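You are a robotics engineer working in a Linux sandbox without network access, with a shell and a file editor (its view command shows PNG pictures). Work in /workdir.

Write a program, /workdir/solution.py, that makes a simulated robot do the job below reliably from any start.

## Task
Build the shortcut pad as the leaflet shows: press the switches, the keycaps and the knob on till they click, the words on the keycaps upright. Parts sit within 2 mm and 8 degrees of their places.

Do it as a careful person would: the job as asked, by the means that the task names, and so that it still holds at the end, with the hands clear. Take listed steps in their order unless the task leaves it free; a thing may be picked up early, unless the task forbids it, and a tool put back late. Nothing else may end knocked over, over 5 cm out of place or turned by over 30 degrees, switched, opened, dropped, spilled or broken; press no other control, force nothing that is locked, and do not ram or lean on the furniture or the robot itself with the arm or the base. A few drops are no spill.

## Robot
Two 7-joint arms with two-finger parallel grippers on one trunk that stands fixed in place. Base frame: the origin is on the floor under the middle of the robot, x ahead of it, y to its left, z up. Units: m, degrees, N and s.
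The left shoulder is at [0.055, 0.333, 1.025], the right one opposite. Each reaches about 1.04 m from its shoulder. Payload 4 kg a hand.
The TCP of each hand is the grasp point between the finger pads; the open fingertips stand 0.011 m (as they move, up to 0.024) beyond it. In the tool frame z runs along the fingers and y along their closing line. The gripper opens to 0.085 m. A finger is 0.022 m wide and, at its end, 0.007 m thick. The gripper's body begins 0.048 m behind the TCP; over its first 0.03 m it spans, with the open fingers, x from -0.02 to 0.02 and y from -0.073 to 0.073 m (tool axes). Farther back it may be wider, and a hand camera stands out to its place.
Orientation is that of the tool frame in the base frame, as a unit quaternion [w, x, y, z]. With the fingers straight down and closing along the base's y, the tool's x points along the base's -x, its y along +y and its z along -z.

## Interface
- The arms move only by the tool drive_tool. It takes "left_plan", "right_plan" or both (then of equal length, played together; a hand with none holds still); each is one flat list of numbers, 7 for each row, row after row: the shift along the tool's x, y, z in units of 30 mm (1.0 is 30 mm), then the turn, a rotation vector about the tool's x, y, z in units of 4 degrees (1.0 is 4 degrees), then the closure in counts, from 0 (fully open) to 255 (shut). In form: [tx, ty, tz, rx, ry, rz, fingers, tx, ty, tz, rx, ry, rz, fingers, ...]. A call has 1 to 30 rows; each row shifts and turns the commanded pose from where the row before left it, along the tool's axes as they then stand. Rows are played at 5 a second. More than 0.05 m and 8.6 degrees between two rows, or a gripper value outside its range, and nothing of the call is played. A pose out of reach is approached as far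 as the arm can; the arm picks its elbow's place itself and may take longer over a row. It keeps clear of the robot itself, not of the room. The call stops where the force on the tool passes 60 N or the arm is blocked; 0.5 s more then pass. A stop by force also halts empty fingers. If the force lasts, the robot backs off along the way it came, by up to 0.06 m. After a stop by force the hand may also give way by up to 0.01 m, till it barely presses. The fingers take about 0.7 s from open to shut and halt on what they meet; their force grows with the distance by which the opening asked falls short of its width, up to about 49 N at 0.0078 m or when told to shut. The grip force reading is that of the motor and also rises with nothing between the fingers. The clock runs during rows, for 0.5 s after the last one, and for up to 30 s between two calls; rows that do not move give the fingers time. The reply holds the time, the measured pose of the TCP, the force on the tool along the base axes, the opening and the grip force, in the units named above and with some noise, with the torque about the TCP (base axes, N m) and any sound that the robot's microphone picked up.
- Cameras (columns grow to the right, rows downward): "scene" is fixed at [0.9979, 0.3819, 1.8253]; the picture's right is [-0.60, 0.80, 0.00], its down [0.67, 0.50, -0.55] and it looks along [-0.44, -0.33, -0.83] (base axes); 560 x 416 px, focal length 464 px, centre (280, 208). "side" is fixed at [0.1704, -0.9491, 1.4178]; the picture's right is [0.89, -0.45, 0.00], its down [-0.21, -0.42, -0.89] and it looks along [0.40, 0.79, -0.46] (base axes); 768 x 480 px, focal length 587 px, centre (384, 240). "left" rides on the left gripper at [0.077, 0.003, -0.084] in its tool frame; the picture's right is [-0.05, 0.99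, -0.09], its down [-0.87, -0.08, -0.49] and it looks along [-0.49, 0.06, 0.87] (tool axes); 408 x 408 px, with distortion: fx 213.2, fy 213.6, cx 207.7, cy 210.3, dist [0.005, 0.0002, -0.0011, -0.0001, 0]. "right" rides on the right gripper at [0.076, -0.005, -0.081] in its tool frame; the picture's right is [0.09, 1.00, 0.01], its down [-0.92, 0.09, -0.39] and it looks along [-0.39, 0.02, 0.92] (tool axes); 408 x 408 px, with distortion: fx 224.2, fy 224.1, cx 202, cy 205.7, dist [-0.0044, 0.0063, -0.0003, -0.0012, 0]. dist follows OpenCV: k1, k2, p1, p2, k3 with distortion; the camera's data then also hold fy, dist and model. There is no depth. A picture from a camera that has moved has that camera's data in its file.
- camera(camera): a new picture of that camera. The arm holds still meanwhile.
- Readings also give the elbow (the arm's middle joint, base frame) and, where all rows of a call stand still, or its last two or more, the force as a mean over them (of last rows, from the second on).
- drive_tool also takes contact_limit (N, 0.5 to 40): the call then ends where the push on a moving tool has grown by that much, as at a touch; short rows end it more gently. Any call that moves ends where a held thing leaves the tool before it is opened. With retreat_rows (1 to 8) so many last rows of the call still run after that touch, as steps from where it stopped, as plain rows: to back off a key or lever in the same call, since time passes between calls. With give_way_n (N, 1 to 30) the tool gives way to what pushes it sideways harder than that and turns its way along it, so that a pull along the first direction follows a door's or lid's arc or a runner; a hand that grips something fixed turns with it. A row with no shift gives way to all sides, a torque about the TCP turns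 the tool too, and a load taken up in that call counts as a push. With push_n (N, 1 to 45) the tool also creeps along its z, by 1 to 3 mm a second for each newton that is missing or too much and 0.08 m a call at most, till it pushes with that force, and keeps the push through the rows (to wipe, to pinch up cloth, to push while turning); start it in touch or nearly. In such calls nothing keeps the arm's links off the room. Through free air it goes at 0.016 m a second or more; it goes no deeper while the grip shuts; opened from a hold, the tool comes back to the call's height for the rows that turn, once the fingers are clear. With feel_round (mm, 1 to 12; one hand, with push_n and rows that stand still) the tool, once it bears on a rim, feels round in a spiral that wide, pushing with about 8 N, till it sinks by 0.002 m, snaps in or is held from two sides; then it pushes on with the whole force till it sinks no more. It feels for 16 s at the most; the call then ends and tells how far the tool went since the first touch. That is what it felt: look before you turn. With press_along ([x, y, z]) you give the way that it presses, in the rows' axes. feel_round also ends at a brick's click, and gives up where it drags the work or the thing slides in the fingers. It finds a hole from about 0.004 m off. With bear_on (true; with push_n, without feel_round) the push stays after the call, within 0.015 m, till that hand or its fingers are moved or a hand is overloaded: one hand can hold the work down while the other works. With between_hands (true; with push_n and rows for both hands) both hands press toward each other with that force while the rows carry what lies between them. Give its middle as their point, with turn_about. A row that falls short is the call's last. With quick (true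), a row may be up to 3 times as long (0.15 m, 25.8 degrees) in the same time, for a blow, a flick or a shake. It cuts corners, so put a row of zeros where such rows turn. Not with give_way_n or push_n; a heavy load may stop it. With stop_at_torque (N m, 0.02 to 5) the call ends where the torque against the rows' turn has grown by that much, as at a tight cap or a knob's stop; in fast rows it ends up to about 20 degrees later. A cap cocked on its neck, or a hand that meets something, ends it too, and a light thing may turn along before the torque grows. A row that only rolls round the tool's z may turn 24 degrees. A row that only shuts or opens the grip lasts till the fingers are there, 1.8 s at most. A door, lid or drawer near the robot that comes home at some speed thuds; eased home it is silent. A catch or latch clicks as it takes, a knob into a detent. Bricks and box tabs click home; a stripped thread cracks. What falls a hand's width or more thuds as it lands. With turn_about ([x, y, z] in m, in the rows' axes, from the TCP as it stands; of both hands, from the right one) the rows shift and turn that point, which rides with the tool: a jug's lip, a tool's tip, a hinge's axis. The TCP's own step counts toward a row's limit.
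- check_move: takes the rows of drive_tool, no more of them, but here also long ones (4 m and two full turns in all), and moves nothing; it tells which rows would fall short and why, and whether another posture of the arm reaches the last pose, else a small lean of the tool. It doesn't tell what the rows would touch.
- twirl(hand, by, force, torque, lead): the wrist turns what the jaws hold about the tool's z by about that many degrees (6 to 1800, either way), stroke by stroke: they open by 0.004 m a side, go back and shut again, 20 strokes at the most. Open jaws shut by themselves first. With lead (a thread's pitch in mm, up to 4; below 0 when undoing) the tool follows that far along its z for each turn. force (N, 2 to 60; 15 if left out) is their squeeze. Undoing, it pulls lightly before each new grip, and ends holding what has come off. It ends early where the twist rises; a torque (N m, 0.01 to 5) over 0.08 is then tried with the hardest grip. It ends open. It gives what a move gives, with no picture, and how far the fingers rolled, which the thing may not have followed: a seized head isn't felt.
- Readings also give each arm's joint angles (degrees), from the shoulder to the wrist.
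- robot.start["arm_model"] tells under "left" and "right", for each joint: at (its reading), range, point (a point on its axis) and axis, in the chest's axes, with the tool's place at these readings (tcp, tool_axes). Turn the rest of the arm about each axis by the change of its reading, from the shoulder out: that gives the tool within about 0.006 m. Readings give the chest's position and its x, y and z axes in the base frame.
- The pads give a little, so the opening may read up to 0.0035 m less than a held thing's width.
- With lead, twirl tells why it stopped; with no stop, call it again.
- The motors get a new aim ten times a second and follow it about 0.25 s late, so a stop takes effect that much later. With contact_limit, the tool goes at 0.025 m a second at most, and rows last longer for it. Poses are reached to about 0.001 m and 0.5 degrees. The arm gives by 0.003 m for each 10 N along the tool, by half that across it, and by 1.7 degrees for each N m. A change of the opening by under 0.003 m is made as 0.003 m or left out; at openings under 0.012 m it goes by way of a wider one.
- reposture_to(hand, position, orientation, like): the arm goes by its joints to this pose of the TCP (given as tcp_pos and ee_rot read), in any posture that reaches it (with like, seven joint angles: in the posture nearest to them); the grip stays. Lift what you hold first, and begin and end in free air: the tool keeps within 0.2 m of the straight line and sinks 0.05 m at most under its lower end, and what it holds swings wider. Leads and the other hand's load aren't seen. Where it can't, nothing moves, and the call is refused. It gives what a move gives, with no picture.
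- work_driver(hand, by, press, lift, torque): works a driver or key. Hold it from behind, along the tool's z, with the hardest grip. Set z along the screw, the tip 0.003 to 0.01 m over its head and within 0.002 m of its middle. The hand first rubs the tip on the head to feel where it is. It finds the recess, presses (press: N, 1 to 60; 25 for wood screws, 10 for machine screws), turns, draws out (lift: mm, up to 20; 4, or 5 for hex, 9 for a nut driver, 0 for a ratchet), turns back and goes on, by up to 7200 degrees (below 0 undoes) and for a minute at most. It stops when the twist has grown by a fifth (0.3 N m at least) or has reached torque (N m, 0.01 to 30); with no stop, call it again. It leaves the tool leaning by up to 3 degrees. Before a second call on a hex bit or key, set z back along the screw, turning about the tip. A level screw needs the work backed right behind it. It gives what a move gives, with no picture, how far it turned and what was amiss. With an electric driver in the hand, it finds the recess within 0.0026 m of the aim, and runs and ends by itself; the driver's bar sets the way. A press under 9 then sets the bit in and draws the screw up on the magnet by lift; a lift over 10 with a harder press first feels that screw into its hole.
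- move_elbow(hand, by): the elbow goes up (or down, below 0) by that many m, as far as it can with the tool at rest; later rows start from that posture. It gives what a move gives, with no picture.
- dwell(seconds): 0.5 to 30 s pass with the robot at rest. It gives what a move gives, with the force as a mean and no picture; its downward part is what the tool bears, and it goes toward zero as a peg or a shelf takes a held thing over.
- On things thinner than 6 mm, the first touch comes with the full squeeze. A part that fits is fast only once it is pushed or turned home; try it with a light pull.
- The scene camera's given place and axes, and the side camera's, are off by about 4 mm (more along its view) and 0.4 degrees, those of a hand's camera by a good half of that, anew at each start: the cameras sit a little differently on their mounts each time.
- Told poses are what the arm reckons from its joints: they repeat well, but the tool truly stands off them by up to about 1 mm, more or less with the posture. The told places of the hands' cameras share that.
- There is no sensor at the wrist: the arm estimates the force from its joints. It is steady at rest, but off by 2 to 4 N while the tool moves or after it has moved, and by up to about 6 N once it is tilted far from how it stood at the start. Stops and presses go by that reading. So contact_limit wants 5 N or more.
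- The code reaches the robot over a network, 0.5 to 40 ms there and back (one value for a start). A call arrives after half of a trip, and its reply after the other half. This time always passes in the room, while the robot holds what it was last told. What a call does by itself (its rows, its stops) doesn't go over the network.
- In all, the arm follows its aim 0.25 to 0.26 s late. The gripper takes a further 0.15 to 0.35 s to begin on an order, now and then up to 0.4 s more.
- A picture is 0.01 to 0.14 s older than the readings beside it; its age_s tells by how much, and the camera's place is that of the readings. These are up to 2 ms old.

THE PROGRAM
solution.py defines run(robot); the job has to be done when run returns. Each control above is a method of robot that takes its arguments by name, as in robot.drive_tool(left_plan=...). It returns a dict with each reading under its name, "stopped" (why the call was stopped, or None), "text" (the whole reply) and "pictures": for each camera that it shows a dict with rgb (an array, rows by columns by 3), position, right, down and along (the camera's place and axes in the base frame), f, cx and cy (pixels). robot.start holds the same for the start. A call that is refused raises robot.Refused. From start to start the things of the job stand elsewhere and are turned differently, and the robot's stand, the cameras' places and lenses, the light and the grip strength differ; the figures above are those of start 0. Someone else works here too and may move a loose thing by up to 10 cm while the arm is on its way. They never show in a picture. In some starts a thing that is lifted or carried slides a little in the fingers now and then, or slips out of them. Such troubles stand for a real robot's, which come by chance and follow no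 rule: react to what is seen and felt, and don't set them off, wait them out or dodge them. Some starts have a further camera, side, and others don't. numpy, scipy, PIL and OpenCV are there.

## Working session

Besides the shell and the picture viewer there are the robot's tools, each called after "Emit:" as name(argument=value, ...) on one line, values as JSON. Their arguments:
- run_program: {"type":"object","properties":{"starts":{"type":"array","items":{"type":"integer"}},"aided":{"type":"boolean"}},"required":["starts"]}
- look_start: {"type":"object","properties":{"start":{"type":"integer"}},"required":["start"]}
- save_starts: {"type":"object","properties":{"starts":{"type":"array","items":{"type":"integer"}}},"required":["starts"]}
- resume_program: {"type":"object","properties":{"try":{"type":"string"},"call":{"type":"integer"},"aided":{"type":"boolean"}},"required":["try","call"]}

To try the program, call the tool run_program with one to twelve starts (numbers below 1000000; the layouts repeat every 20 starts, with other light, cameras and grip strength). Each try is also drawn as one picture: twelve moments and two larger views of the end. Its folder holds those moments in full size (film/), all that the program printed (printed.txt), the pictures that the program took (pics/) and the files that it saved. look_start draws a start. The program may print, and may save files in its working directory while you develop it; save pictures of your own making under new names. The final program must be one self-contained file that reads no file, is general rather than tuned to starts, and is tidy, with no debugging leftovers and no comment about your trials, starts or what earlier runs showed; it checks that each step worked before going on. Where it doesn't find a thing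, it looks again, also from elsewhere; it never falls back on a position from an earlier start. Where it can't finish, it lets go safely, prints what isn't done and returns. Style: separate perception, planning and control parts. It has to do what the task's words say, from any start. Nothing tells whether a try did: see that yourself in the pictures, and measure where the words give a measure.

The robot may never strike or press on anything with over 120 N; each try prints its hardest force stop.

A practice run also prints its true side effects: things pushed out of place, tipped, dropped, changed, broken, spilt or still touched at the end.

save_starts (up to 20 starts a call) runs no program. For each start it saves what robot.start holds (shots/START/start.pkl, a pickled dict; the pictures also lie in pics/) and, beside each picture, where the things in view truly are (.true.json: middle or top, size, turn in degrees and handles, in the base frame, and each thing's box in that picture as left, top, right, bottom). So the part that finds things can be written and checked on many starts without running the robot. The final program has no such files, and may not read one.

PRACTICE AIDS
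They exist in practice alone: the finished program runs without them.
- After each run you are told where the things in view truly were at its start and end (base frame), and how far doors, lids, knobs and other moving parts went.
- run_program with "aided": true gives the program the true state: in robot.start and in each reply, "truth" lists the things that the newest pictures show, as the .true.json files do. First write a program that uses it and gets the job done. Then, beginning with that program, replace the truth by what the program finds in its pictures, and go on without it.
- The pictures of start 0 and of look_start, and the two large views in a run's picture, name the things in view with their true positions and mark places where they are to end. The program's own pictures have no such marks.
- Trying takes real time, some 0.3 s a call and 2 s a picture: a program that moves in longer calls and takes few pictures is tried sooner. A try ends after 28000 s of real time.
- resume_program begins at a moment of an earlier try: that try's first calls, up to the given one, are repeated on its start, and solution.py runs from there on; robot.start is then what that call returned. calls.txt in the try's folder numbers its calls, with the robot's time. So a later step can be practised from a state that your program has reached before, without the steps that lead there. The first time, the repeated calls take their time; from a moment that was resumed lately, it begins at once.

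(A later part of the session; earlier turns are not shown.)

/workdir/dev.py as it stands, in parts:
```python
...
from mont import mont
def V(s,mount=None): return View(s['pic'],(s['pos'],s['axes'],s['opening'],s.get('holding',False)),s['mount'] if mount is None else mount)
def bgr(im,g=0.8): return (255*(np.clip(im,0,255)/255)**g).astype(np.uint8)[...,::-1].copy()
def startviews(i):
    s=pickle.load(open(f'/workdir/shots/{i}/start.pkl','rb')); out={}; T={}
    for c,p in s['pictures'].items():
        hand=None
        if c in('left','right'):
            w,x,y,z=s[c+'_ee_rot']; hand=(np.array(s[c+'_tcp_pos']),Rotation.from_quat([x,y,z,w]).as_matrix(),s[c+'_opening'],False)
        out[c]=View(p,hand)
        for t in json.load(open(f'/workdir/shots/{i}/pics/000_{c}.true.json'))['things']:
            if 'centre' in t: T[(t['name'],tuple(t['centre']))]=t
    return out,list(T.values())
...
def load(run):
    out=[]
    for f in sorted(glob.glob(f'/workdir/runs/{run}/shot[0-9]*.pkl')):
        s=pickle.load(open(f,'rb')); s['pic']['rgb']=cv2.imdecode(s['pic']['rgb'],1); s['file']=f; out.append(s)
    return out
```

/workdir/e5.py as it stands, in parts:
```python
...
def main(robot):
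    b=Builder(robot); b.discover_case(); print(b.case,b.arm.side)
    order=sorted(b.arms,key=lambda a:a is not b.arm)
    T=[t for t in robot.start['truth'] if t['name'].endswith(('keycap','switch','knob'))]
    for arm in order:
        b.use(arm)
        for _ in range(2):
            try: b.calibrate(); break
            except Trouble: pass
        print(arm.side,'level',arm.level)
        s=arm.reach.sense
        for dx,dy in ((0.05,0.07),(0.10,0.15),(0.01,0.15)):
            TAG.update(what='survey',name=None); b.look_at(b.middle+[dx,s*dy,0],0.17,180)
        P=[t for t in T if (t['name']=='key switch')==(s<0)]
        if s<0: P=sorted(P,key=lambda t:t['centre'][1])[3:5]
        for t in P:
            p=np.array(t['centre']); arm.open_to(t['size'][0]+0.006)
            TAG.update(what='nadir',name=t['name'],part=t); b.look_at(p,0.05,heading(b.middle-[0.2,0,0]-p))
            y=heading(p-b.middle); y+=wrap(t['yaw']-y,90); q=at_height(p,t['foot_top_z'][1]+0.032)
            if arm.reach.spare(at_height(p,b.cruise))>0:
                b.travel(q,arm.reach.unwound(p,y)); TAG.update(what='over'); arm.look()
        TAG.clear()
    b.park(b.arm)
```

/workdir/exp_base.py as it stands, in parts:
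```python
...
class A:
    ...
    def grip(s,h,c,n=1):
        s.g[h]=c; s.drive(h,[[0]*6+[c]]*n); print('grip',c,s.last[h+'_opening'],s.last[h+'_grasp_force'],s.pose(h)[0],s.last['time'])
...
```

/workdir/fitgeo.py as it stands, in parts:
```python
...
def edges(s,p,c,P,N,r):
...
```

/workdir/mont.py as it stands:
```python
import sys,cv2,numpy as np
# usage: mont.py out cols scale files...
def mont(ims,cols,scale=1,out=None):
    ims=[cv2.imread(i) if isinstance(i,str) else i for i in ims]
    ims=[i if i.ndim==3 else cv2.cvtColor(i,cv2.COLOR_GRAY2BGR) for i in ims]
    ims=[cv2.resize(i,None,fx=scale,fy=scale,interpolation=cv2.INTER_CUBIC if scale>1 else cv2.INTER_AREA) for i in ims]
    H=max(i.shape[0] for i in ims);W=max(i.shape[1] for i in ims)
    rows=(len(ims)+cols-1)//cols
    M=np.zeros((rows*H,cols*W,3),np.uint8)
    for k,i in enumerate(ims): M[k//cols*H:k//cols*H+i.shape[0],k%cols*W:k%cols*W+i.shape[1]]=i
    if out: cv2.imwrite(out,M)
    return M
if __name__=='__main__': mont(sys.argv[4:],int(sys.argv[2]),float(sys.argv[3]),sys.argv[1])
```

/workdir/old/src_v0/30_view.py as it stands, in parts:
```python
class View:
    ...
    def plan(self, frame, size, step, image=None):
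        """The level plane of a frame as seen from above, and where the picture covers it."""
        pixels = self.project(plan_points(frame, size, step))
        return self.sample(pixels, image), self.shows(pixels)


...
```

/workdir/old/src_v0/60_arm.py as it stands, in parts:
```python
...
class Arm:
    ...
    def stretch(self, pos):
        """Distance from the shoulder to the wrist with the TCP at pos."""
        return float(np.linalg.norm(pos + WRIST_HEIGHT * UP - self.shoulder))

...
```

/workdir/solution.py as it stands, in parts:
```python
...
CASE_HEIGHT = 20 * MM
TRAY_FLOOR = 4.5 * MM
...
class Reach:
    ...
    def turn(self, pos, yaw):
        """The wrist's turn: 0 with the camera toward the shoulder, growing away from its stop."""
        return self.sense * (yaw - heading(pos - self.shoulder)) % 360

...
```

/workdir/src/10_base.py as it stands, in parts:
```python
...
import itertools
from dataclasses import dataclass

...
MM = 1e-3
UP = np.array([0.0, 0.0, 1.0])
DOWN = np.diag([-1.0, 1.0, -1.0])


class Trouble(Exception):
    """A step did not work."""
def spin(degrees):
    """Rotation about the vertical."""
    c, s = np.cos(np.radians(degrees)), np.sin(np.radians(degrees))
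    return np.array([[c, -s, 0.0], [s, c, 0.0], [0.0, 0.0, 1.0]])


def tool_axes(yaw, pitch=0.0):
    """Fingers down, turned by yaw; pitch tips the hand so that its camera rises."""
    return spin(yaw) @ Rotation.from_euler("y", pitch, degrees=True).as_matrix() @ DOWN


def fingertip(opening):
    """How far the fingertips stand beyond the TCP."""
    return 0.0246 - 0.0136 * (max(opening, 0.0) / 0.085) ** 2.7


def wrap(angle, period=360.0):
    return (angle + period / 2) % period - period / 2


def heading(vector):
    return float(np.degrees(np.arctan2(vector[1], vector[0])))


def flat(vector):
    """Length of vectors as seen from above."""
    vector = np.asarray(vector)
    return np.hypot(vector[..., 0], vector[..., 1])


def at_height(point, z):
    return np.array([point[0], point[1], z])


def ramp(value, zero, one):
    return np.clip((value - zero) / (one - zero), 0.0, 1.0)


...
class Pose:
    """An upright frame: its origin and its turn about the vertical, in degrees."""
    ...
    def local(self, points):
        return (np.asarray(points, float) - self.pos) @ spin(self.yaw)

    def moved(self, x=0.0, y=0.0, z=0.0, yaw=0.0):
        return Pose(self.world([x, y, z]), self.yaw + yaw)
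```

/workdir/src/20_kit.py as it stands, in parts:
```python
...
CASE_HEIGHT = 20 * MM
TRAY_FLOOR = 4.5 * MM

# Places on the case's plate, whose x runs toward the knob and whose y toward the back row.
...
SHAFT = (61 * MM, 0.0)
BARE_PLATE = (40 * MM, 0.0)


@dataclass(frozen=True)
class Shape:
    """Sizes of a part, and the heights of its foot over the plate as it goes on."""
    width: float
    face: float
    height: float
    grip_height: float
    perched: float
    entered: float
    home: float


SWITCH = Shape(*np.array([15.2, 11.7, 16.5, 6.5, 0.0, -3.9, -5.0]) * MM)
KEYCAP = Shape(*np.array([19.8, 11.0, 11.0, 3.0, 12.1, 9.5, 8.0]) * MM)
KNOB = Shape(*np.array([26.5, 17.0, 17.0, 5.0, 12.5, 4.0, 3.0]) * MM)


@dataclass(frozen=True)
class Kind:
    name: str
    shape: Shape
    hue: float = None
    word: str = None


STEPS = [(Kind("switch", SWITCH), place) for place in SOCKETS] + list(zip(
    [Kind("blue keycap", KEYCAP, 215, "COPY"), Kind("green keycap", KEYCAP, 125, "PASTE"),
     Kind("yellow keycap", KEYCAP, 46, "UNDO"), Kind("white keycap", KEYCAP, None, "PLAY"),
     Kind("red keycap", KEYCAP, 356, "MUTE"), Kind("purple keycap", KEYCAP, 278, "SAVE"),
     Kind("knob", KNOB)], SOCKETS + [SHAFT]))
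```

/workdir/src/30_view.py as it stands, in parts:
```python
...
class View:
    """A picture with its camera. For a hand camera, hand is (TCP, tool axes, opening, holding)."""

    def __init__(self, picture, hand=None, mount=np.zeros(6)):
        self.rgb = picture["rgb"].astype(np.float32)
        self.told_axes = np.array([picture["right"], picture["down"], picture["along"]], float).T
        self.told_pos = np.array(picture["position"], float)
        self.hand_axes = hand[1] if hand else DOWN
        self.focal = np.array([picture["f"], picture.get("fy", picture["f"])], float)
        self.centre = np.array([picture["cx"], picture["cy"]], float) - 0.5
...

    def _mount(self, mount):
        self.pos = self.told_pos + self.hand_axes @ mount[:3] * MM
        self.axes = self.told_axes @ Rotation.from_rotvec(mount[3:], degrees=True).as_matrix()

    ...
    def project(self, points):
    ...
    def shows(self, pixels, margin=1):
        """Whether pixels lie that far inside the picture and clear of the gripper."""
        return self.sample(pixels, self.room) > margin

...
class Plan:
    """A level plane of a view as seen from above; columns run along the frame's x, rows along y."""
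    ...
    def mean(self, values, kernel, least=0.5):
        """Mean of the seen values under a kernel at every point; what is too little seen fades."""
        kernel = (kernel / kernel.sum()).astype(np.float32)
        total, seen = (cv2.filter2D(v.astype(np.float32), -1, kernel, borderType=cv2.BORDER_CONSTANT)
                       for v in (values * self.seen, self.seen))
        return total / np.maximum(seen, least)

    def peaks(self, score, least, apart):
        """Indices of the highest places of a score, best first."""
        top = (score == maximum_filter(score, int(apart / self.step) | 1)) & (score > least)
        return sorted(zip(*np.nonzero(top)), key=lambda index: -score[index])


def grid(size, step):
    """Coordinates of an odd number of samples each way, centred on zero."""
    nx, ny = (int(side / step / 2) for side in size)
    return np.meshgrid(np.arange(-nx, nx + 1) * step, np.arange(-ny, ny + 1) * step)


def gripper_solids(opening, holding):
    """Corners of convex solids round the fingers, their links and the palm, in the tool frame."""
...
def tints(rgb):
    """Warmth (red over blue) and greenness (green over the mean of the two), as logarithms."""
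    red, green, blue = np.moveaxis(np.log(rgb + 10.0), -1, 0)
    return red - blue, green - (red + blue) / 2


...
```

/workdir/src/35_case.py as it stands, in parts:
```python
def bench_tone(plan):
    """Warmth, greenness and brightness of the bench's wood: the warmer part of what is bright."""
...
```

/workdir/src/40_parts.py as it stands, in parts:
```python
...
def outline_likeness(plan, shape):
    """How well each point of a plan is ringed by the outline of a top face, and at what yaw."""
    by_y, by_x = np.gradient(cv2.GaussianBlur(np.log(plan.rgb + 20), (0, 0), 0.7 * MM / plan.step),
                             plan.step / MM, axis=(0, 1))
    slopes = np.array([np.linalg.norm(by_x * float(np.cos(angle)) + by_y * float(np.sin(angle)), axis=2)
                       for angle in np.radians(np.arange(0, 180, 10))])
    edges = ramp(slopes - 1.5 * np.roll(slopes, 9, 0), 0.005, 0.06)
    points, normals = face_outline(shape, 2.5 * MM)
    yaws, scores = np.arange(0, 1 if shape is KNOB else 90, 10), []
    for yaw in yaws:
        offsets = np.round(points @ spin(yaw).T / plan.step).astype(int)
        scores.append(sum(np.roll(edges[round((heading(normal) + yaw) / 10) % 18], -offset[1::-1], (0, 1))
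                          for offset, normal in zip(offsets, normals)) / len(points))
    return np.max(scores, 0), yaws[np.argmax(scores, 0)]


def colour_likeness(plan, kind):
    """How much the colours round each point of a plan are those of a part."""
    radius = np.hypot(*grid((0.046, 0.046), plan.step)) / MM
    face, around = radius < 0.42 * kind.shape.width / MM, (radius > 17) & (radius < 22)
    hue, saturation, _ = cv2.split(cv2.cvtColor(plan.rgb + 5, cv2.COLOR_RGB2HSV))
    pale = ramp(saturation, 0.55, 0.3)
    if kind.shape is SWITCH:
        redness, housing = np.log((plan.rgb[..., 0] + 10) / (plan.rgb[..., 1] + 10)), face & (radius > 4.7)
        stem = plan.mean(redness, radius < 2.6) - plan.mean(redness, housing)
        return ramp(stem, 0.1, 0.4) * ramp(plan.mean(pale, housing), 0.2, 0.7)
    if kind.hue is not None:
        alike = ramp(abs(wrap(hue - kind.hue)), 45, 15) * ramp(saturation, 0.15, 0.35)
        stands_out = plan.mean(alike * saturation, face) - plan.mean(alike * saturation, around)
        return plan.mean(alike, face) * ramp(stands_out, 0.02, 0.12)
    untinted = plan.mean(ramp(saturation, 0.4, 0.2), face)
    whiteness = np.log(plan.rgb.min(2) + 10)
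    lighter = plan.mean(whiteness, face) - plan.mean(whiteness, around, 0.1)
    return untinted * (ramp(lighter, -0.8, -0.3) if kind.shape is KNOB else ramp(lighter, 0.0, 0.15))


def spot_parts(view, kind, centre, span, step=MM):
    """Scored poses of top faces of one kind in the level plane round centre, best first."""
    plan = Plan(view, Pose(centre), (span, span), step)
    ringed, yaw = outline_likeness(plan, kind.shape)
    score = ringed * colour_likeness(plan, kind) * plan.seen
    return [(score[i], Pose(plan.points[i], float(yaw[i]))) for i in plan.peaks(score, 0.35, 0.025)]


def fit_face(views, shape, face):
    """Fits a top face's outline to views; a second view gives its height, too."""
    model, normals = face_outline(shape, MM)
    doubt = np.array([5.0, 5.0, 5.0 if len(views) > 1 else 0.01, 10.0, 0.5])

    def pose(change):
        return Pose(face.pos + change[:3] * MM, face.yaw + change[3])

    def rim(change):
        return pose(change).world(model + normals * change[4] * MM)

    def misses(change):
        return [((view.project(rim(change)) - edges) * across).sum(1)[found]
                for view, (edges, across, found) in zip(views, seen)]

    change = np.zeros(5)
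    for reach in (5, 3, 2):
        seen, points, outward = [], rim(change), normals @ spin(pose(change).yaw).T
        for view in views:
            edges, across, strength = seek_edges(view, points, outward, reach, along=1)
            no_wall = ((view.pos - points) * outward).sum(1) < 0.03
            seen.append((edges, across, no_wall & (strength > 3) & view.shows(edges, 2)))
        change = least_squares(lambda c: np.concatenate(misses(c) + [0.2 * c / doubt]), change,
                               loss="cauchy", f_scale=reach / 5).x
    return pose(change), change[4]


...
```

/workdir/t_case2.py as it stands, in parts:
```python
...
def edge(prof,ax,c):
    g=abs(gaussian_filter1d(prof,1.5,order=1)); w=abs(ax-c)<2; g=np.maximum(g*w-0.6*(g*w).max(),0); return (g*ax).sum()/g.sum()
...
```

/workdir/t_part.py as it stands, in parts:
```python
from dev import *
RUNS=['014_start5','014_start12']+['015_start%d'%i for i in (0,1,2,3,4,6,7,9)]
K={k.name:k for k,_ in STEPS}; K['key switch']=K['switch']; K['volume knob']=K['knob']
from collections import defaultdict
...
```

```bash
cd /workdir && cat > t_b.py <<'E'
from dev import *
from collections import defaultdict
F=pickle.load(open('faces.pkl','rb')); C={}; R=defaultdict(list)
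for n,r,i,pos,yaw in F:
    if r not in C: C[r]=load(r)
    v=V(C[r][i]); p=Plan(v,Pose(pos,yaw),(.016,.016),.5*MM); m=abs(p.y)>.004
    c=np.median(p.rgb[m],0); h,s,_=cv2.cvtColor((c+5)[None,None].astype(np.float32),cv2.COLOR_RGB2HSV)[0,0]
    R[n].append((int(h),round(float(s),2),int(c.max())))
for n,a in R.items(): print(n,a)
E
python3 t_b.py
```

```text
blue keycap [(220, 0.45, 160), (222, 0.49, 146), (222, 0.52, 165), (211, 0.45, 152), (229, 0.53, 154), (213, 0.48, 138), (209, 0.46, 151), (213, 0.59, 160), (220, 0.54, 202), (212, 0.58, 148)]
green keycap [(112, 0.33, 132), (123, 0.36, 115), (126, 0.35, 129), (120, 0.33, 140), (135, 0.36, 111), (107, 0.4, 119), (109, 0.41, 137), (118, 0.48, 137), (125, 0.4, 147), (109, 0.47, 127)]
yellow keycap [(39, 0.63, 242), (46, 0.71, 209), (42, 0.68, 212), (51, 0.48, 217), (44, 0.75, 222), (41, 0.61, 227), (46, 0.8, 250), (46, 0.75, 254), (35, 0.74, 215)]
white keycap [(7, 0.1, 231), (31, 0.12, 224), (349, 0.07, 238), (122, 0.04, 235), (351, 0.11, 222), (28, 0.1, 221), (49, 0.09, 232), (58, 0.12, 231), (38, 0.1, 241), (19, 0.11, 209)]
red keycap [(359, 0.61, 202), (8, 0.68, 179), (2, 0.63, 194), (359, 0.52, 183), (9, 0.74, 174), (353, 0.62, 183), (354, 0.59, 199), (1, 0.69, 244), (6, 0.68, 204), (348, 0.69, 199)]
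purple keycap [(283, 0.36, 143), (283, 0.37, 116), (274, 0.41, 144), (269, 0.3, 144), (282, 0.43, 135), (277, 0.37, 128), (275, 0.33, 135), (274, 0.41, 154), (276, 0.39, 162), (269, 0.44, 146)]
```

```bash
cd /workdir && python3 - <<'E'
import re
p='src/40_parts.py'; s=open(p).read()
old=s[s.index("    yaws, scores = np.arange(0, 1 if"):s.index("def colour_likeness")]
new='''    yaws, scores = np.arange(0, 1 if shape is KNOB else 90, 10), []
    for yaw in yaws:
        offsets = np.round(points @ spin(yaw).T / plan.step).astype(int)
        met = [np.roll(edges[round((heading(normal) + yaw) / 10) % 18], -offset[1::-1], (0, 1))
               for offset, normal in zip(offsets, normals)]
        sides = [side.mean(0) for side in np.array_split(np.array(met), 4)]
        scores.append(np.sqrt(np.mean(sides, 0) * np.min(sides, 0)))
    return np.max(scores, 0), yaws[np.argmax(scores, 0)]


'''
s=s.replace(old,new).replace("0.005, 0.06)","0.005, 0.045)").replace("ramp(saturation, 0.15, 0.35)","ramp(saturation, 0.12, 0.26)").replace("45, 15) *","38, 16) *")
s=s.replace("return plan.mean(alike, face) * ramp(stands_out, 0.02, 0.12)","return ramp(plan.mean(alike, face), 0.2, 0.7) * ramp(stands_out, 0.02, 0.12)")
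s=s.replace('''def fit_face(''','''def agreed_places(sightings):
    """The places at which several views, each with its list of sightings, show a part; best first."""
    voted, places = [], []
    for _, face in itertools.chain(*sightings):
        votes = sorted(max([score for score, other in seen if flat(other.pos - face.pos) < 5 * MM] + [0])
                       for seen in sightings)
        voted.append((sum(votes[-3:]) * (votes[-2] > 0), face.pos))
    for votes, pos in sorted(voted, key=lambda each: -each[0]):
        if votes and all(flat(pos - other) > 12 * MM for other in places):
            places.append(pos)
    return places


def fit_face(''')
open(p,'w').write(s)
E
cat > t_a.py <<'E'
from dev import *
RUNS=['014_start5','014_start12']+['015_start%d'%i for i in (0,1,2,3,4,6,7,9)]
K={k.name:k for k,_ in STEPS}; K2=dict(K); K['key switch']=K['switch']; K['volume knob']=K['knob']
for r in RUNS:
    S=load(r)
    SV=[s for s in S if s.get('what')=='survey']; t0=time.time(); out=[]
    T=[t for s in S for t in s['truth'] if t['name'] in K]
    for n,k in K2.items():
        good=[];bad=[];SS=[]
        ok=lambda pos:any(K[t['name']] is k and flat(pos-t['centre'])<.011 for t in T)
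        for s in SV:
            z=s['case'][0][2]-CASE_HEIGHT+TRAY_FLOOR+k.shape.face; v=V(s)
            SS.append(spot_parts(v,k,at_height(v.pos-[.05,0,0],z),0.55))
            for sc,p in SS[-1]: (good if ok(p.pos) else bad).append(round(float(sc),2))
        out.append('%s %d>%.2f %d<%.2f %s'%(n[:3],len(good),min(good or [0]),len(bad),max(bad or [0]),''.join('+' if ok(p) else '-' for p in agreed_places(SS))))
    print(r[4:],'|'.join(out).replace('0.','.'),'%.0fs'%(time.time()-t0))
E
python3 t_a.py
```

```text
start5 swi 68>.91 0<.00 ++++++|blu 2>.85 1<.38 +|gre 3>.53 27<.62 ----+--|yel 6>.89 12<.46 +|whi 4>.84 39<.70 +---------|red 3>.79 18<.55 +-|pur 2>.94 0<.00 +|kno 3>.74 39<.68 +--------- 16s
start12 swi 46>.65 2<.58 ++++++|blu 3>.88 7<.53 +|gre 1>.98 1<.37 |yel 4>.76 7<.74 -|whi 5>1.00 28<.73 +-------|red 1>.89 18<.51 -|pur 5>.88 0<.00 +|kno 4>.47 26<.74 +----- 14s
start0 swi 66>.69 0<.00 ++++++|blu 1>.89 2<.40 |gre 5>.89 16<.59 +------|yel 4>1.00 1<.57 +|whi 13>1.00 32<.71 +-------|red 1>.89 32<.89 |pur 2>.83 0<.00 +|kno 3>.74 33<.67 +----- 13s
start1 swi 56>.89 1<.36 +++++|blu 3>.75 2<.37 +|gre 3>.86 20<.63 +------|yel 3>.87 6<.43 +|whi 3>1.00 27<.70 +------|red 3>.89 22<.49 +|pur 1>.45 0<.00 |kno 8>1.00 28<.56 +---- 13s
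start2 swi 71>1.00 0<.00 ++++++|blu 3>.73 0<.00 +|gre 2>.60 15<.59 +----|yel 3>.84 2<.71 +|whi 3>.92 33<.68 +-------|red 3>.86 30<.66 +-|pur 3>.66 0<.00 +|kno 3>.74 25<.65 +---- 13s
start3 swi 60>1.00 0<.00 ++++++|blu 3>.86 6<.52 +-|gre 3>.51 14<.45 +-----|yel 7>.96 27<.80 +------|whi 3>.89 25<.60 +--------|red 5>.89 12<.51 +|pur 3>.88 0<.00 +|kno 3>.74 28<.71 +------ 13s
start4 swi 70>.87 0<.00 ++++++|blu 1>.81 3<.43 |gre 2>.87 6<.56 +--|yel 8>1.00 5<.50 +|whi 10>1.00 30<.74 +--------|red 3>.89 54<.56 +------|pur 2>.57 0<.00 +|kno 4>.68 33<.66 +-------- 13s
start6 swi 45>.62 0<.00 ++++++|blu 4>.77 4<.56 +|gre 3>.87 11<.51 +---|yel 2>.89 4<.46 +|whi 3>1.00 23<.79 ----+---|red 2>.87 8<.44 |pur 3>.72 0<.00 +|kno 4>.51 28<.69 +------ 12s
start7 swi 47>.87 4<.65 ++++++--|blu 3>.93 0<.00 +|gre 3>.88 8<.43 +-|yel 4>.89 6<.50 +|whi 12>1.00 31<.74 +---------|red 3>.66 26<.55 +---|pur 2>.76 0<.00 +|kno 4>1.00 21<.60 +-- 13s
start9 swi 71>1.00 0<.00 ++++++|blu 0>.00 5<.69 |gre 2>.73 18<.62 ------|yel 4>.89 31<.60 +|whi 6>1.00 26<.73 +-------|red 2>.76 2<.41 +|pur 2>.69 0<.00 +|kno 2>.79 25<.69 +--- 13s
```

```bash
cd /workdir && python3 - <<'E'
p='src/10_base.py'; s=open(p).read()
old=s[s.index("def tool_axes"):s.index("def fingertip")]
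s=s.replace(old,"").replace("from dataclasses import dataclass","from dataclasses import dataclass, replace")
s+='''

@dataclass
class Hand:
    """A pose of a hand with its fingers down: the TCP, the yaw, and a pitch that lifts the camera."""
    pos: np.ndarray
    yaw: float
    pitch: float = 0.0

    @property
    def axes(self):
        c, s = np.cos(np.radians(self.pitch)), np.sin(np.radians(self.pitch))
        return spin(self.yaw) @ np.array([[-c, 0.0, -s], [0.0, 1.0, 0.0], [s, 0.0, -c]])

    def world(self, points):
        return np.asarray(points, float) @ self.axes.T + self.pos

    def shifted(self, by):
        return replace(self, pos=self.pos + by)

    def at(self, z):
        return replace(self, pos=at_height(self.pos, z))

    def bringing(self, point, to):
        """The hand shifted so that a point of its tool frame comes to a place."""
        return self.shifted(to - self.world(point))
'''
s=s.replace("DOWN = np.diag([-1.0, 1.0, -1.0])\n","QUARTERS = (0, 90, 180, 270)\n")
open(p,'w').write(s)

p='src/20_kit.py'; s=open(p).read()
s=s.replace("BARE_PLATE = (40 * MM, 0.0)","BARE_PLATE = (40 * MM, 0.0)\nSHELF = (56 * MM, 32 * MM)").replace("TRAY_FLOOR = 4.5 * MM","TRAY_FLOOR = 4.5 * MM\nTRAY_RIM = 12 * MM")
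old=s[s.index('    """Sizes of a part'):s.index("@dataclass(frozen=True)\nclass Kind")]
s=s.replace(old,'''    """A part's width; the heights of its top face, its upright sides and the gripping fingertips;
    and those of its foot over the plate as it perches on its seat, has entered it and is home."""
    width: float
    face: float
    side: float
    grip: float
    perched: float
    entered: float
    home: float


SWITCH = Shape(*np.array([15.0, 11.7, 9.5, 6.5, 0.0, -3.9, -5.0]) * MM)
KEYCAP = Shape(*np.array([19.6, 11.0, 11.0, 3.0, 12.1, 9.5, 8.0]) * MM)
KNOB = Shape(*np.array([26.5, 17.0, 17.0, 5.0, 12.5, 4.0, 3.0]) * MM)


''')
open(p,'w').write(s)

p='src/30_view.py'; s=open(p).read()
old=s[s.index('    """A picture with its camera.'):s.index("    def _mount")]
s=s.replace(old,'''    """A picture from a hand's camera, with what of it the gripper leaves free."""

    def __init__(self, picture, tcp, hand_axes, opening, holding, mount):
        self.rgb = picture["rgb"].astype(np.float32)
        self.told_axes = np.array([picture["right"], picture["down"], picture["along"]], float).T
        self.told_pos = np.array(picture["position"], float)
        self.hand_axes = hand_axes
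        self.focal = np.array([picture["f"], picture.get("fy", picture["f"])], float)
        self.centre = np.array([picture["cx"], picture["cy"]], float) - 0.5
        self.dist = np.array(picture.get("dist", np.zeros(5)), float)
        self._mount(mount)
        free = np.zeros(self.rgb.shape[:2], np.uint8)
        free[1:-1, 1:-1] = 1
        for solid in gripper_solids(opening, holding):
            corners = self.project(solid @ hand_axes.T + tcp)
            cv2.fillConvexPoly(free, cv2.convexHull(corners.round().astype(np.int32)), 0)
        self.room = cv2.distanceTransform(free, cv2.DIST_L2, 3)

''')
open(p,'w').write(s)

p='src/40_parts.py'; s=open(p).read()
s=s.replace("edges = ramp(slopes - 1.5 * np.roll(slopes, 9, 0), 0.005, 0.045)","edges = np.tanh(np.maximum(slopes - 1.5 * np.roll(slopes, 9, 0) - 0.005, 0) / 0.035)")
s=s.replace("    score = ringed * colour_likeness(plan, kind) * plan.seen\n","    score = cv2.GaussianBlur(ringed * colour_likeness(plan, kind) * plan.seen, (0, 0), 0.6 * MM / step)\n")
s+='''

def surrounding_tints(view, pos):
    """Warmth and greenness of the ground round a place."""
    plan = Plan(view, Pose(pos), (0.05, 0.05), MM)
    ring = abs(np.hypot(plan.x, plan.y) - 19 * MM) < 4 * MM
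    return [np.median(tint[ring]) for tint in tints(plan.rgb)]


def clutter(view, shape, foot, yaw):
    """How much of the room that the fingers need beside a part is not plain ground, from 0 to 1."""
    plan = Plan(view, Pose(foot + (TRAY_RIM - TRAY_FLOOR) * UP, yaw), (0.05, 0.08), MM)
    other = np.hypot(*(tint - ground for tint, ground in zip(tints(plan.rgb), surrounding_tints(view, foot))))
    beside = abs(plan.y) - shape.width / 2
    off_finger = np.hypot(np.maximum(abs(plan.x) - 11 * MM, 0), np.maximum(beside - 10 * MM, 0))
    weight = (beside > 3 * MM) * np.exp(-off_finger / (4 * MM))
    return float((weight * plan.seen * ramp(other, 0.15, 0.3)).sum() / weight.sum())


def find_wall(views, wood, start):
    """The straight edge of a pale stand that lies ahead of the frame start; its x points into it."""
    x, _ = grid((0.05, 0.09), 2 * MM)
    edges = []
    for view, yaw in itertools.product(views, np.arange(-39, 40, 3)):
        plan = Plan(view, start.moved(yaw=yaw).moved(0.1), (0.2, 0.3), 2 * MM)
        cooler = wood - tints(plan.rgb)[0]
        stand = ramp(cooler, 0.1, 0.25) * ramp(cooler - wood, 0.5, 0.3)
        bench = ramp(abs(cooler), 0.25, 0.1)
        score = plan.mean(stand, (x > 0) * (1 + 3 * (x < 5 * MM)), 1) * plan.mean(bench, (x < 0) & (x > -7 * MM), 1)
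        edges += [(score[i], Pose(plan.points[i], start.yaw + yaw)) for i in plan.peaks(score, 0.4, 0.1)[:1]]
    return max(edges, key=lambda edge: edge[0], default=(0, None))[1]
'''
open(p,'w').write(s)

p='dev.py'; s=open(p).read()
s=s.replace("View(s['pic'],(s['pos'],s['axes'],s['opening'],s.get('holding',False)),","View(s['pic'],s['pos'],s['axes'],s['opening'],s.get('holding',False),")
s=s.replace("        out[c]=View(p,hand)\n","        if hand: out[c]=View(p,*hand,np.zeros(6))\n")
open(p,'w').write(s)
E
cat > src/50_plan.py <<'E'

# ------------------------------------------------------------------------------------ planning

FULL_STRETCH = 0.727
WRIST_TURNS = (15, 315)
PITCHES = (0, 8, -8, 16, -16, 23, 29, 35)
PAD_WIDTH = 22 * MM
WALL_MARGIN = 12 * MM

# In the tool frame: the wrist, the camera, and corners of the fingers, knuckles and housings.
WRIST = np.array([0.0, 0.0, -0.3095])
CAMERA = np.array([0.078, 0.0, -0.083])
HULL = np.array([[x, y, z] for xs, half, zs in (
    ((-11, 11), 30, (25,)), ((-20, 20), 70, (-48, -78)), ((-65, 100), 23, (-70, -125)),
    ((-30, 70), 47, (-90, -150)), ((-45, 45), 40, (-260,)))
    for x in xs for y in (-half, half) for z in zs]) * MM


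def hold(shape, foot, yaw, pitch):
    """The hand whose pads lie evenly on the sides of an upright part."""
    lean, hand = np.radians(abs(pitch)), Hand(foot, yaw, pitch)
    low = shape.grip - min(0.6 * MM, PAD_WIDTH * lean)
    overlap, slope = shape.side - low, max(np.tan(lean), 1e-6)
    behind = (min(PAD_WIDTH * np.cos(lean), overlap / slope) - overlap * slope) / 2
    return hand.bringing(low_corner(shape.width, pitch),
                         Pose(foot, yaw).world([np.copysign(behind, pitch), 0, low]))


def low_corner(opening, pitch):
    """The lowest edge of the fingertips, in the tool frame."""
    return np.array([-np.copysign(PAD_WIDTH / 2, pitch), 0.0, fingertip(opening)])


def between(start, end, step):
    """Evenly spaced hands from after start up to end."""
    turn = np.hypot(end.yaw - start.yaw, end.pitch - start.pitch)
    count = int(np.ceil(max(1, np.linalg.norm(end.pos - start.pos) / step, turn / 7)))
    ends = [np.r_[hand.pos, hand.yaw, hand.pitch] for hand in (start, end)]
    return [Hand(values[:3], *values[3:]) for values in np.linspace(*ends, count + 1)[1:]]


class Reach:
    """Where one arm can take its hand: how far it stretches, how its wrist turns, what is in its way."""

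    def __init__(self, side):
        self.sense = 1 if side == "left" else -1
        self.shoulder = np.array([0.06, 0.33 * self.sense, 1.025])
        self.wall = None

    def spare(self, hand):
        """How much farther the arm could stretch."""
        return FULL_STRETCH - np.linalg.norm(hand.world(WRIST) - self.shoulder)

    def intrusion(self, hand):
        """How much too near the hand comes to the wall."""
        if self.wall is None:
            return 0.0
        return max(0.0, self.wall.local(hand.world(HULL))[:, 0].max() + WALL_MARGIN)

    def nearest(self, hand):
        """The hand shifted on its level till it is within reach and off the wall."""
        for _ in range(200):
            if self.wall:
                hand = hand.shifted(spin(self.wall.yaw) @ [-self.intrusion(hand), 0, 0])
            if self.spare(hand) >= 0:
                break
            hand = hand.shifted(0.003 * at_height(self.shoulder - hand.pos, 0))
        return hand

    def turn(self, hand):
        """The wrist's turn: 0 with the camera toward the shoulder, growing away from its stop."""
        return self.sense * (hand.yaw - heading(hand.world(WRIST) - self.shoulder)) % 360

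    def turned(self, pos, turn):
        return Hand(pos, heading(pos - self.shoulder) + self.sense * turn)

    def unwound(self, hand):
        """The hand with its yaw as the wrist has to take it, kept within the wrist's stops."""
        turn = np.clip(self.turn(hand), WRIST_TURNS[0] - 8, WRIST_TURNS[1] + 8)
        return replace(hand, yaw=self.turned(hand.world(WRIST), turn).yaw)

    def strain(self, hand):
        """How awkward it is to work with the hand there; infinite where it cannot."""
        spare = min(self.spare(hand) - 8 * MM, self.spare(hand.shifted(0.05 * UP)))
        if spare < 0 or self.intrusion(hand) or not WRIST_TURNS[0] <= self.turn(hand) <= WRIST_TURNS[1]:
            return np.inf
        return 0.6 * ramp(spare, 0.02, 0.0) + abs(self.turn(hand) - 180) / 600

    def lookout(self, target, z, yaw, pitches=PITCHES):
        """The hand at height z with its camera over target, or as nearly so as the arm can."""
        def attempt(pitch):
            hand = Hand(target, yaw, pitch).bringing(CAMERA, target)
            hand = hand.shifted(hand.axes[:, 2] * (z - hand.pos[2]) / hand.axes[2, 2])
            within = self.nearest(self.unwound(self.nearest(hand)))
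            return flat(within.pos - hand.pos) + (pitch if pitch > 0 else -6 * pitch) * MM, within
        return min(map(attempt, pitches), key=lambda each: each[0])[1]


@dataclass
class Carry:
    """A part's way in one grip: the grasp, and the hand's yaw at the goal less that of the case."""
    cost: float
    reach: Reach
    grasp: Hand
    turn: float
    to_seat: bool


def carries(reaches, kind, foot, case, goal, to_seat):
    """All ways to bring a part from foot to goal in one grip."""
    shape, found = kind.shape, []
    for reach, pitch in itertools.product(reaches, PITCHES):
        lean = (pitch / 15) ** 2 * (1.0 if to_seat else 0.3)
        ends = {turn: reach.strain(hold(shape, goal.pos, goal.yaw + turn, pitch)) for turn in QUARTERS}
        for turn in range(0, 360, 30 if shape is KNOB else 90):
            grasp = hold(shape, foot.pos, foot.yaw + turn, pitch)
            end = turn if kind.word else min(ends, key=ends.get)
            cost = lean + reach.strain(grasp) + ends[end]
            if cost < np.inf:
                found.append(Carry(cost, reach, reach.unwound(grasp), goal.yaw + end - case.yaw, to_seat))
    return found


def plan_carry(reaches, in_use, kind, foot, case, place, hindrance):
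    """The best next carry: straight to the seat, or to the plate's free corner for a better grip."""
    def cost(carry, after):
        return carry.cost + 0.8 * (carry.reach is not after)

    seat = case.moved(*place, kind.shape.home)
    options = carries(reaches, kind, foot, case, seat, True)
    for turn in QUARTERS if kind.word else (0,):
        shelf = case.moved(*SHELF, yaw=turn)
        onward = carries(reaches, kind, shelf, case, seat, True)
        for carry in carries(reaches, kind, foot, case, shelf, False):
            rest = min((cost(later, carry.reach) for later in onward), default=20 + abs(wrap(turn)) / 10)
            options.append(replace(carry, cost=carry.cost + 2.5 + rest))
    if not options:
        raise Trouble(f"the {kind.name} lies where no hand can grip it")
    hindrances = {yaw: hindrance(yaw) for yaw in {round(carry.grasp.yaw) % 180 for carry in options}}
    return min(options, key=lambda carry: cost(carry, in_use) + hindrances[round(carry.grasp.yaw) % 180])
E
cat > t_w.py <<'E'
from dev import *
RUNS=['014_start5','014_start12']+['015_start%d'%i for i in (0,1,2,3,4,6,7,9)]
ims=[];W={}
for r in RUNS:
    A=load(r); S=[s for s in A if s.get('what')=='survey' and s['side']=='right']; vs=[V(s) for s in S]; c=S[0]['case'][0]; b=c[2]-.02
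    wood=bench_tone(Plan(vs[0],Pose(at_height(c,b)),(.3,.3),3*MM))[0]
    P=agreed_places([spot_parts(v,STEPS[0][0],at_height(v.pos,b+.016),.55) for v in vs])
    far=min(P,key=lambda p:p[1]); t0=time.time()
    w=find_wall(vs,wood,Pose(at_height(far,b),-90)); W[r]=w
    print(r,'%.2f'%wood,len(P),w and (round(w.yaw),np.round(w.local(P)[:,0].max(),3)),'%.1fs'%(time.time()-t0))
    im=bgr(vs[1].rgb)
    if w: cv2.polylines(im,[vs[1].project(w.world([[0,-.1,0],[0,.1,0]])).astype(np.int32)],False,(0,0,255),1)
    ims.append(im[:300,130:])
mont(ims,5,1,'pics/a.png')
E
python3 t_w.py
```

```text
014_start5 0.48 6 (-87, np.float64(-0.046)) 0.5s
014_start12 0.36 6 (-102, np.float64(-0.057)) 0.5s
015_start0 0.55 6 (-84, np.float64(-0.054)) 0.5s
015_start1 0.57 5 (-78, np.float64(-0.07)) 0.5s
015_start2 0.75 6 (-75, np.float64(-0.099)) 0.5s
015_start3 0.74 6 (-96, np.float64(-0.088)) 0.5s
015_start4 0.62 6 (-99, np.float64(-0.07)) 0.5s
015_start6 0.46 6 (-102, np.float64(-0.07)) 0.5s
015_start7 0.44 6 (-72, np.float64(-0.06)) 0.5s
015_start9 0.42 6 (-96, np.float64(-0.06)) 0.5s
```

View /workdir/pics/a.png

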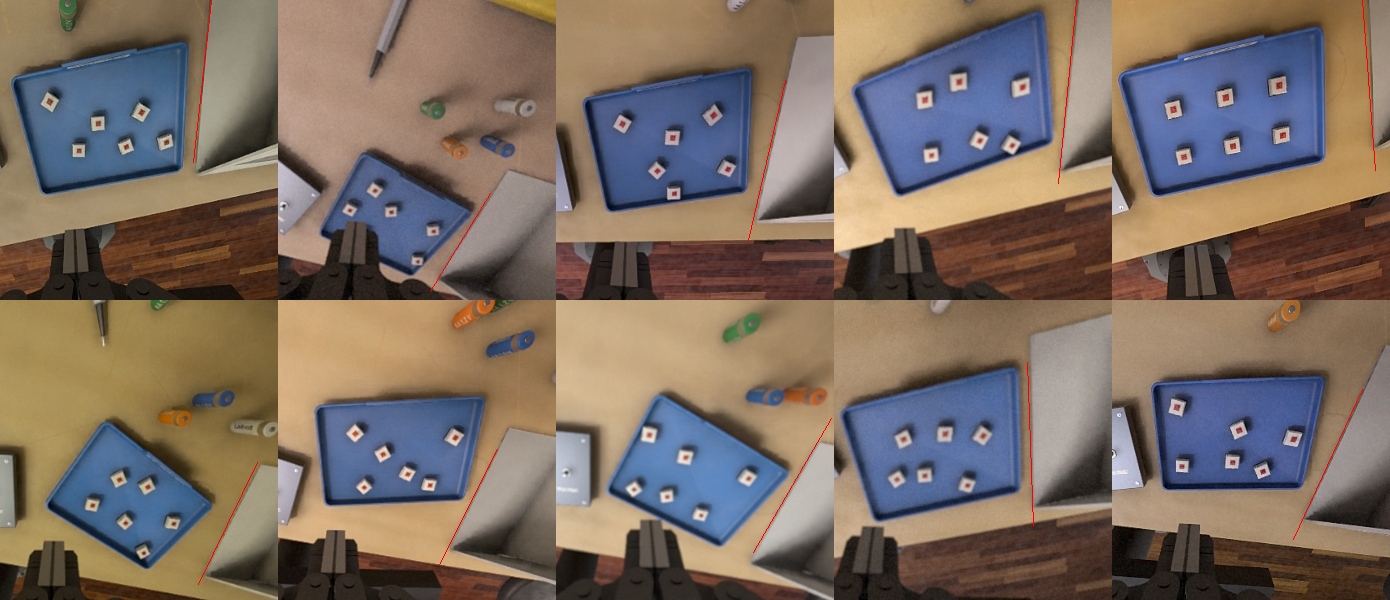

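```bash
cd /workdir && cat > t_p.py <<'E'
from dev import *
def layout(i):
    v,T=startviews(i); U={}
    for t in T:
        if not any(t['name']==u['name'] and flat(np.subtract(t['centre'],u['centre']))<.005 for u in U.values()): U[len(U)]=t
    T=list(U.values()); c=[t for t in T if 'case' in t['name']][0]
    case=Pose(at_height(c['centre'],c['foot_top_z'][0]+.02),c['yaw'])
    P=[(t['name'].replace('key ','').replace('volume ',''),Pose(at_height(t['centre'],t['foot_top_z'][0]),t['yaw'])) for t in T if t['name'].endswith(('keycap','switch','knob'))]
    return v,case,P
if __name__=='__main__':
  for dx in (0,0.1):
    for i in range(20):
        v,case,P=layout(i); R=[Reach('left'),Reach('right')]
        sw=np.array([p.pos for n,p in P if n=='switch']); d=heading(sw.mean(0)-case.pos); w=Pose(case.pos,d); w=w.moved(w.local(sw)[:,0].max()+.05)
        for r in R: r.wall=w
        case.pos=case.pos+[dx,0,0]; cur=R[1]; out=[]; t0=time.time()
        for k,pl in STEPS:
            j=[j for j,(n,p) in enumerate(P) if n==k.name]
            if not j: continue
            foot=P.pop(j[0])[1]; o=''
            for _ in range(4):
                try: c=plan_carry(R,cur,k,foot,case,pl,lambda y:0)
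                except Trouble: o+='X'; break
                cur=c.reach; o+='LR'[cur.sense<0]+('%d'%c.grasp.pitch if c.grasp.pitch else '')
                if c.to_seat: break
                foot=case.moved(*SHELF,yaw=c.turn-(c.grasp.yaw-foot.yaw)); o+='>'
            out.append(o)
        print(i,' '.join(out))
E
python3 t_p.py
```

```text
0 L8 L8 R-16 R8 R8 X L L L L L L L
1 R8 R8 R35>R8 R R R-16 L L L-8 L L L L8
2 L16 R16 X L8 L16 R-16 L L L L L L L
3 R R R35>R R R R L8 R16 R16 L8 L8 R23>R R8
4 R R X R R R-8 L L L L L L L
5 L16 L16 L16 L8 L16 X L L L L L L L8
6 R R X R R R R8 R16 R16 R8 L8 L8 R
7 R8 R8 X R R R-16 L L L L L L L
8 R R R-8 R R R35>R L L L L L L L8
9 R R X R R R-8 L L L L L L L
10 R R R35>R R R R-16 R8 L L L L L L8
11 R8 R R-16 R R-8 R35>R L16 L16 L23 L16 R8 R8 R8
12 R R R35>R R R X R R8 R8 R R8 R R
13 R8 R X R R R-16 L L L8 L L L L8
14 R R R R R X R8 L L L L L L
15 R R X R R X R23 R8 R8 R R16 R8 R
16 R16 R16 R35>R8 R8 R8 R35>R8 L L L L L L L
17 R8 R8 R35>R8 R8 R R35>R L L L L L L L
18 R R X R R R35>R R8 L L L L L L
19 R R X R R R-16 L L L-8 L L L L8
0 L8 L8 L29 L8 L8 X L L L8 L L L L8
1 R23 R23 R35 R16 R16 R35 L-16 L16 L23 L8 L-16 L16 R16
2 L16 L23 X L8 L16 L35 L8 L8 L8 L L L8 L16
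3 R16 R8 R35>R8 R8 R8 R-8 R29 R16>R29 R16>R29 R23 L23 R29>R8 R8
4 R8 R X R R R-8 L8 L8 L8 L L L L8
5 L16 L16 L16 L8 L16 X L16 L16 L16 L-8 L8 L16 L23
6 R8 R8 X R8 R R R8>R8 R16 R16>R8 R8 L16 R16 R
7 L8 L8 X L L L-16 L L L8 L L L L8
8 R8 R8 R23 R8 R R35>R8 L-8 L8 L16 L L8 L8 R8
9 R R X R R R-8 L L8 R R R-8 R8 R
10 R R R35>R R R R-16 R8 R16 R16 L L8 L8 R
11 R29 R23 R-16 R23 R-16 R35>R16 R23>R35 L35 R23 L23 R16 R16 R8
12 R8 R R35>R R R X R8 R8 R8 R R8 R R
13 R16 R16 X R8 R8 R35>R16 L16 L23 R16 L8 L16 L23 R8
14 R R R R R X R8 L8 R R8 L8 L8 R
15 R8 R8 X R8 R X R23 R8 R8 R8 R16 R R
16 L16 L23 L35 L8 L16 L35 L8 L16 L16 L8 L8 L8 L16
17 L8 L16 L35>L8 L L8 L35>L8 L L L8 L L L L8
18 R8 R8 X R R R35>R8 L L L8 L L L R
19 R16 R8 X R8 R8 R-16 R16 L16 L16 L8 L8 L8 R8
```

```bash
cd /workdir && python3 - <<'E'
p='src/50_plan.py'; s=open(p).read()
s=s.replace("""((-11, 11), 30, (25,)), ((-20, 20), 70, (-48, -78)), ((-65, 100), 23, (-70, -125)),
    ((-30, 70), 47, (-90, -150)), ((-45, 45), 40, (-260,)))""","""((-11, 11), 22, (25,)), ((-18, 18), 40, (-25,)), ((-18, 18), 67, (-62, -78)), ((-65,), 20, (-70, -125)),
    ((100,), 20, (-82, -110)), ((-30, 70), 45, (-120, -150)), ((-38, 38), 38, (-90, -260)))""")
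s=s.replace("PITCHES = (0, 8, -8, 16, -16, 23, 29, 35)","PITCHES = (0, 8, -8, 16, -16, 23, -23, 29, -29, 35, -35)")
open(p,'w').write(s)
from dev import *
for pitch in sorted(PITCHES):
    print(pitch,[int(1000*hold(SWITCH,np.zeros(3),y+(180 if pitch>0 else 0),pitch).world(HULL)[:,0].max()) for y in (0,10,20,30,40,45,50,60,70,80,90)], 'low',int(1000*hold(SWITCH,np.zeros(3),0,pitch).world(HULL[8:])[:,2].min()))
E
```

```text
-35 [17, 20, 23, 25, 27, 28, 33, 44, 53, 61, 67] low 42
-29 [18, 21, 24, 25, 28, 34, 39, 48, 56, 62, 67] low 55
-23 [29, 32, 34, 35, 35, 39, 44, 52, 59, 64, 67] low 69
-16 [41, 44, 45, 45, 44, 46, 50, 57, 62, 65, 67] low 83
-8 [51, 54, 55, 54, 52, 51, 55, 61, 65, 67, 67] low 90
0 [64, 67, 67, 66, 62, 60, 62, 67, 69, 69, 67] low 92
8 [84, 86, 86, 83, 77, 73, 69, 63, 65, 67, 67] low 90
16 [71, 73, 74, 71, 67, 64, 61, 57, 62, 65, 67] low 81
23 [57, 59, 60, 59, 56, 54, 52, 52, 59, 64, 67] low 71
29 [43, 46, 47, 47, 45, 44, 43, 48, 56, 62, 67] low 62
35 [28, 31, 33, 34, 34, 34, 33, 44, 53, 61, 67] low 52
```

```bash
cd /workdir && cat > t_s.py <<'E'
from t_p import *
ST=eval(sys.argv[1]); lo=[]
for i in range(20):
    v,case,P=layout(i); s=pickle.load(open(f'shots/{i}/start.pkl','rb')); o=[]
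    for side in ('left','right'):
        r=Reach(side); pic=s['pictures'][side]; A=v[side].hand_axes; t=np.array(s[side+'_tcp_pos']); views=[]
        for dx,dy,turn in ST:
            h=r.lookout(case.pos+[dx,r.sense*dy,0],case.pos[2]+.17,180-r.sense*turn); M=h.axes@A.T
            q=dict(pic,position=h.pos+M@(np.array(pic['position'])-t),**{k:M@pic[k] for k in('right','down','along')})
            views.append(View(q,h.pos,h.axes,0,False,np.zeros(6))); ext=(r.sense*(h.world(HULL)[:,1]-case.pos[1])).max(); lo.append(ext)
        pts=np.array([p.pos+[0,0,.011] for n,p in P if (n=='switch')==(side=='right')])
        if side=='right': far=pts[pts[:,1].argmin()]; pts=np.r_[pts,[far-[0,.1,0]]]; o.append('%.2f'%(case.pos[1]-far[1]))
        o.append(''.join(map(str,sum(w.shows(w.project(pts),14).astype(int) for w in views))))
    print(i,*o,end=' | ' if i%2==0 else '\n')
print(max(lo))
E
python3 t_s.py "((.05,.08,0),(.10,.15,0),(.03,.13,35),(.12,.11,45))"
```

```text
0 2323324 0.27 4444341 | 1 2222313 0.28 4434332
2 3233334 0.27 4444441 | 3 4444344 0.29 3334322
4 2434334 0.28 4444333 | 5 1333323 0.29 4333331
6 3424334 0.28 4324321 | 7 1122113 0.25 4444333
8 2242324 0.27 4434331 | 9 2243234 0.26 4434432
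10 4224334 0.26 4444332 | 11 3323333 0.25 3333222
12 3334244 0.25 4433312 | 13 3233324 0.26 4444332
14 3334244 0.29 4334332 | 15 3243244 0.27 3333311
16 2333334 0.27 4334332 | 17 3333334 0.26 4444332
18 3233334 0.25 4444342 | 19 4332334 0.29 4334432
0.3052206766218541
```

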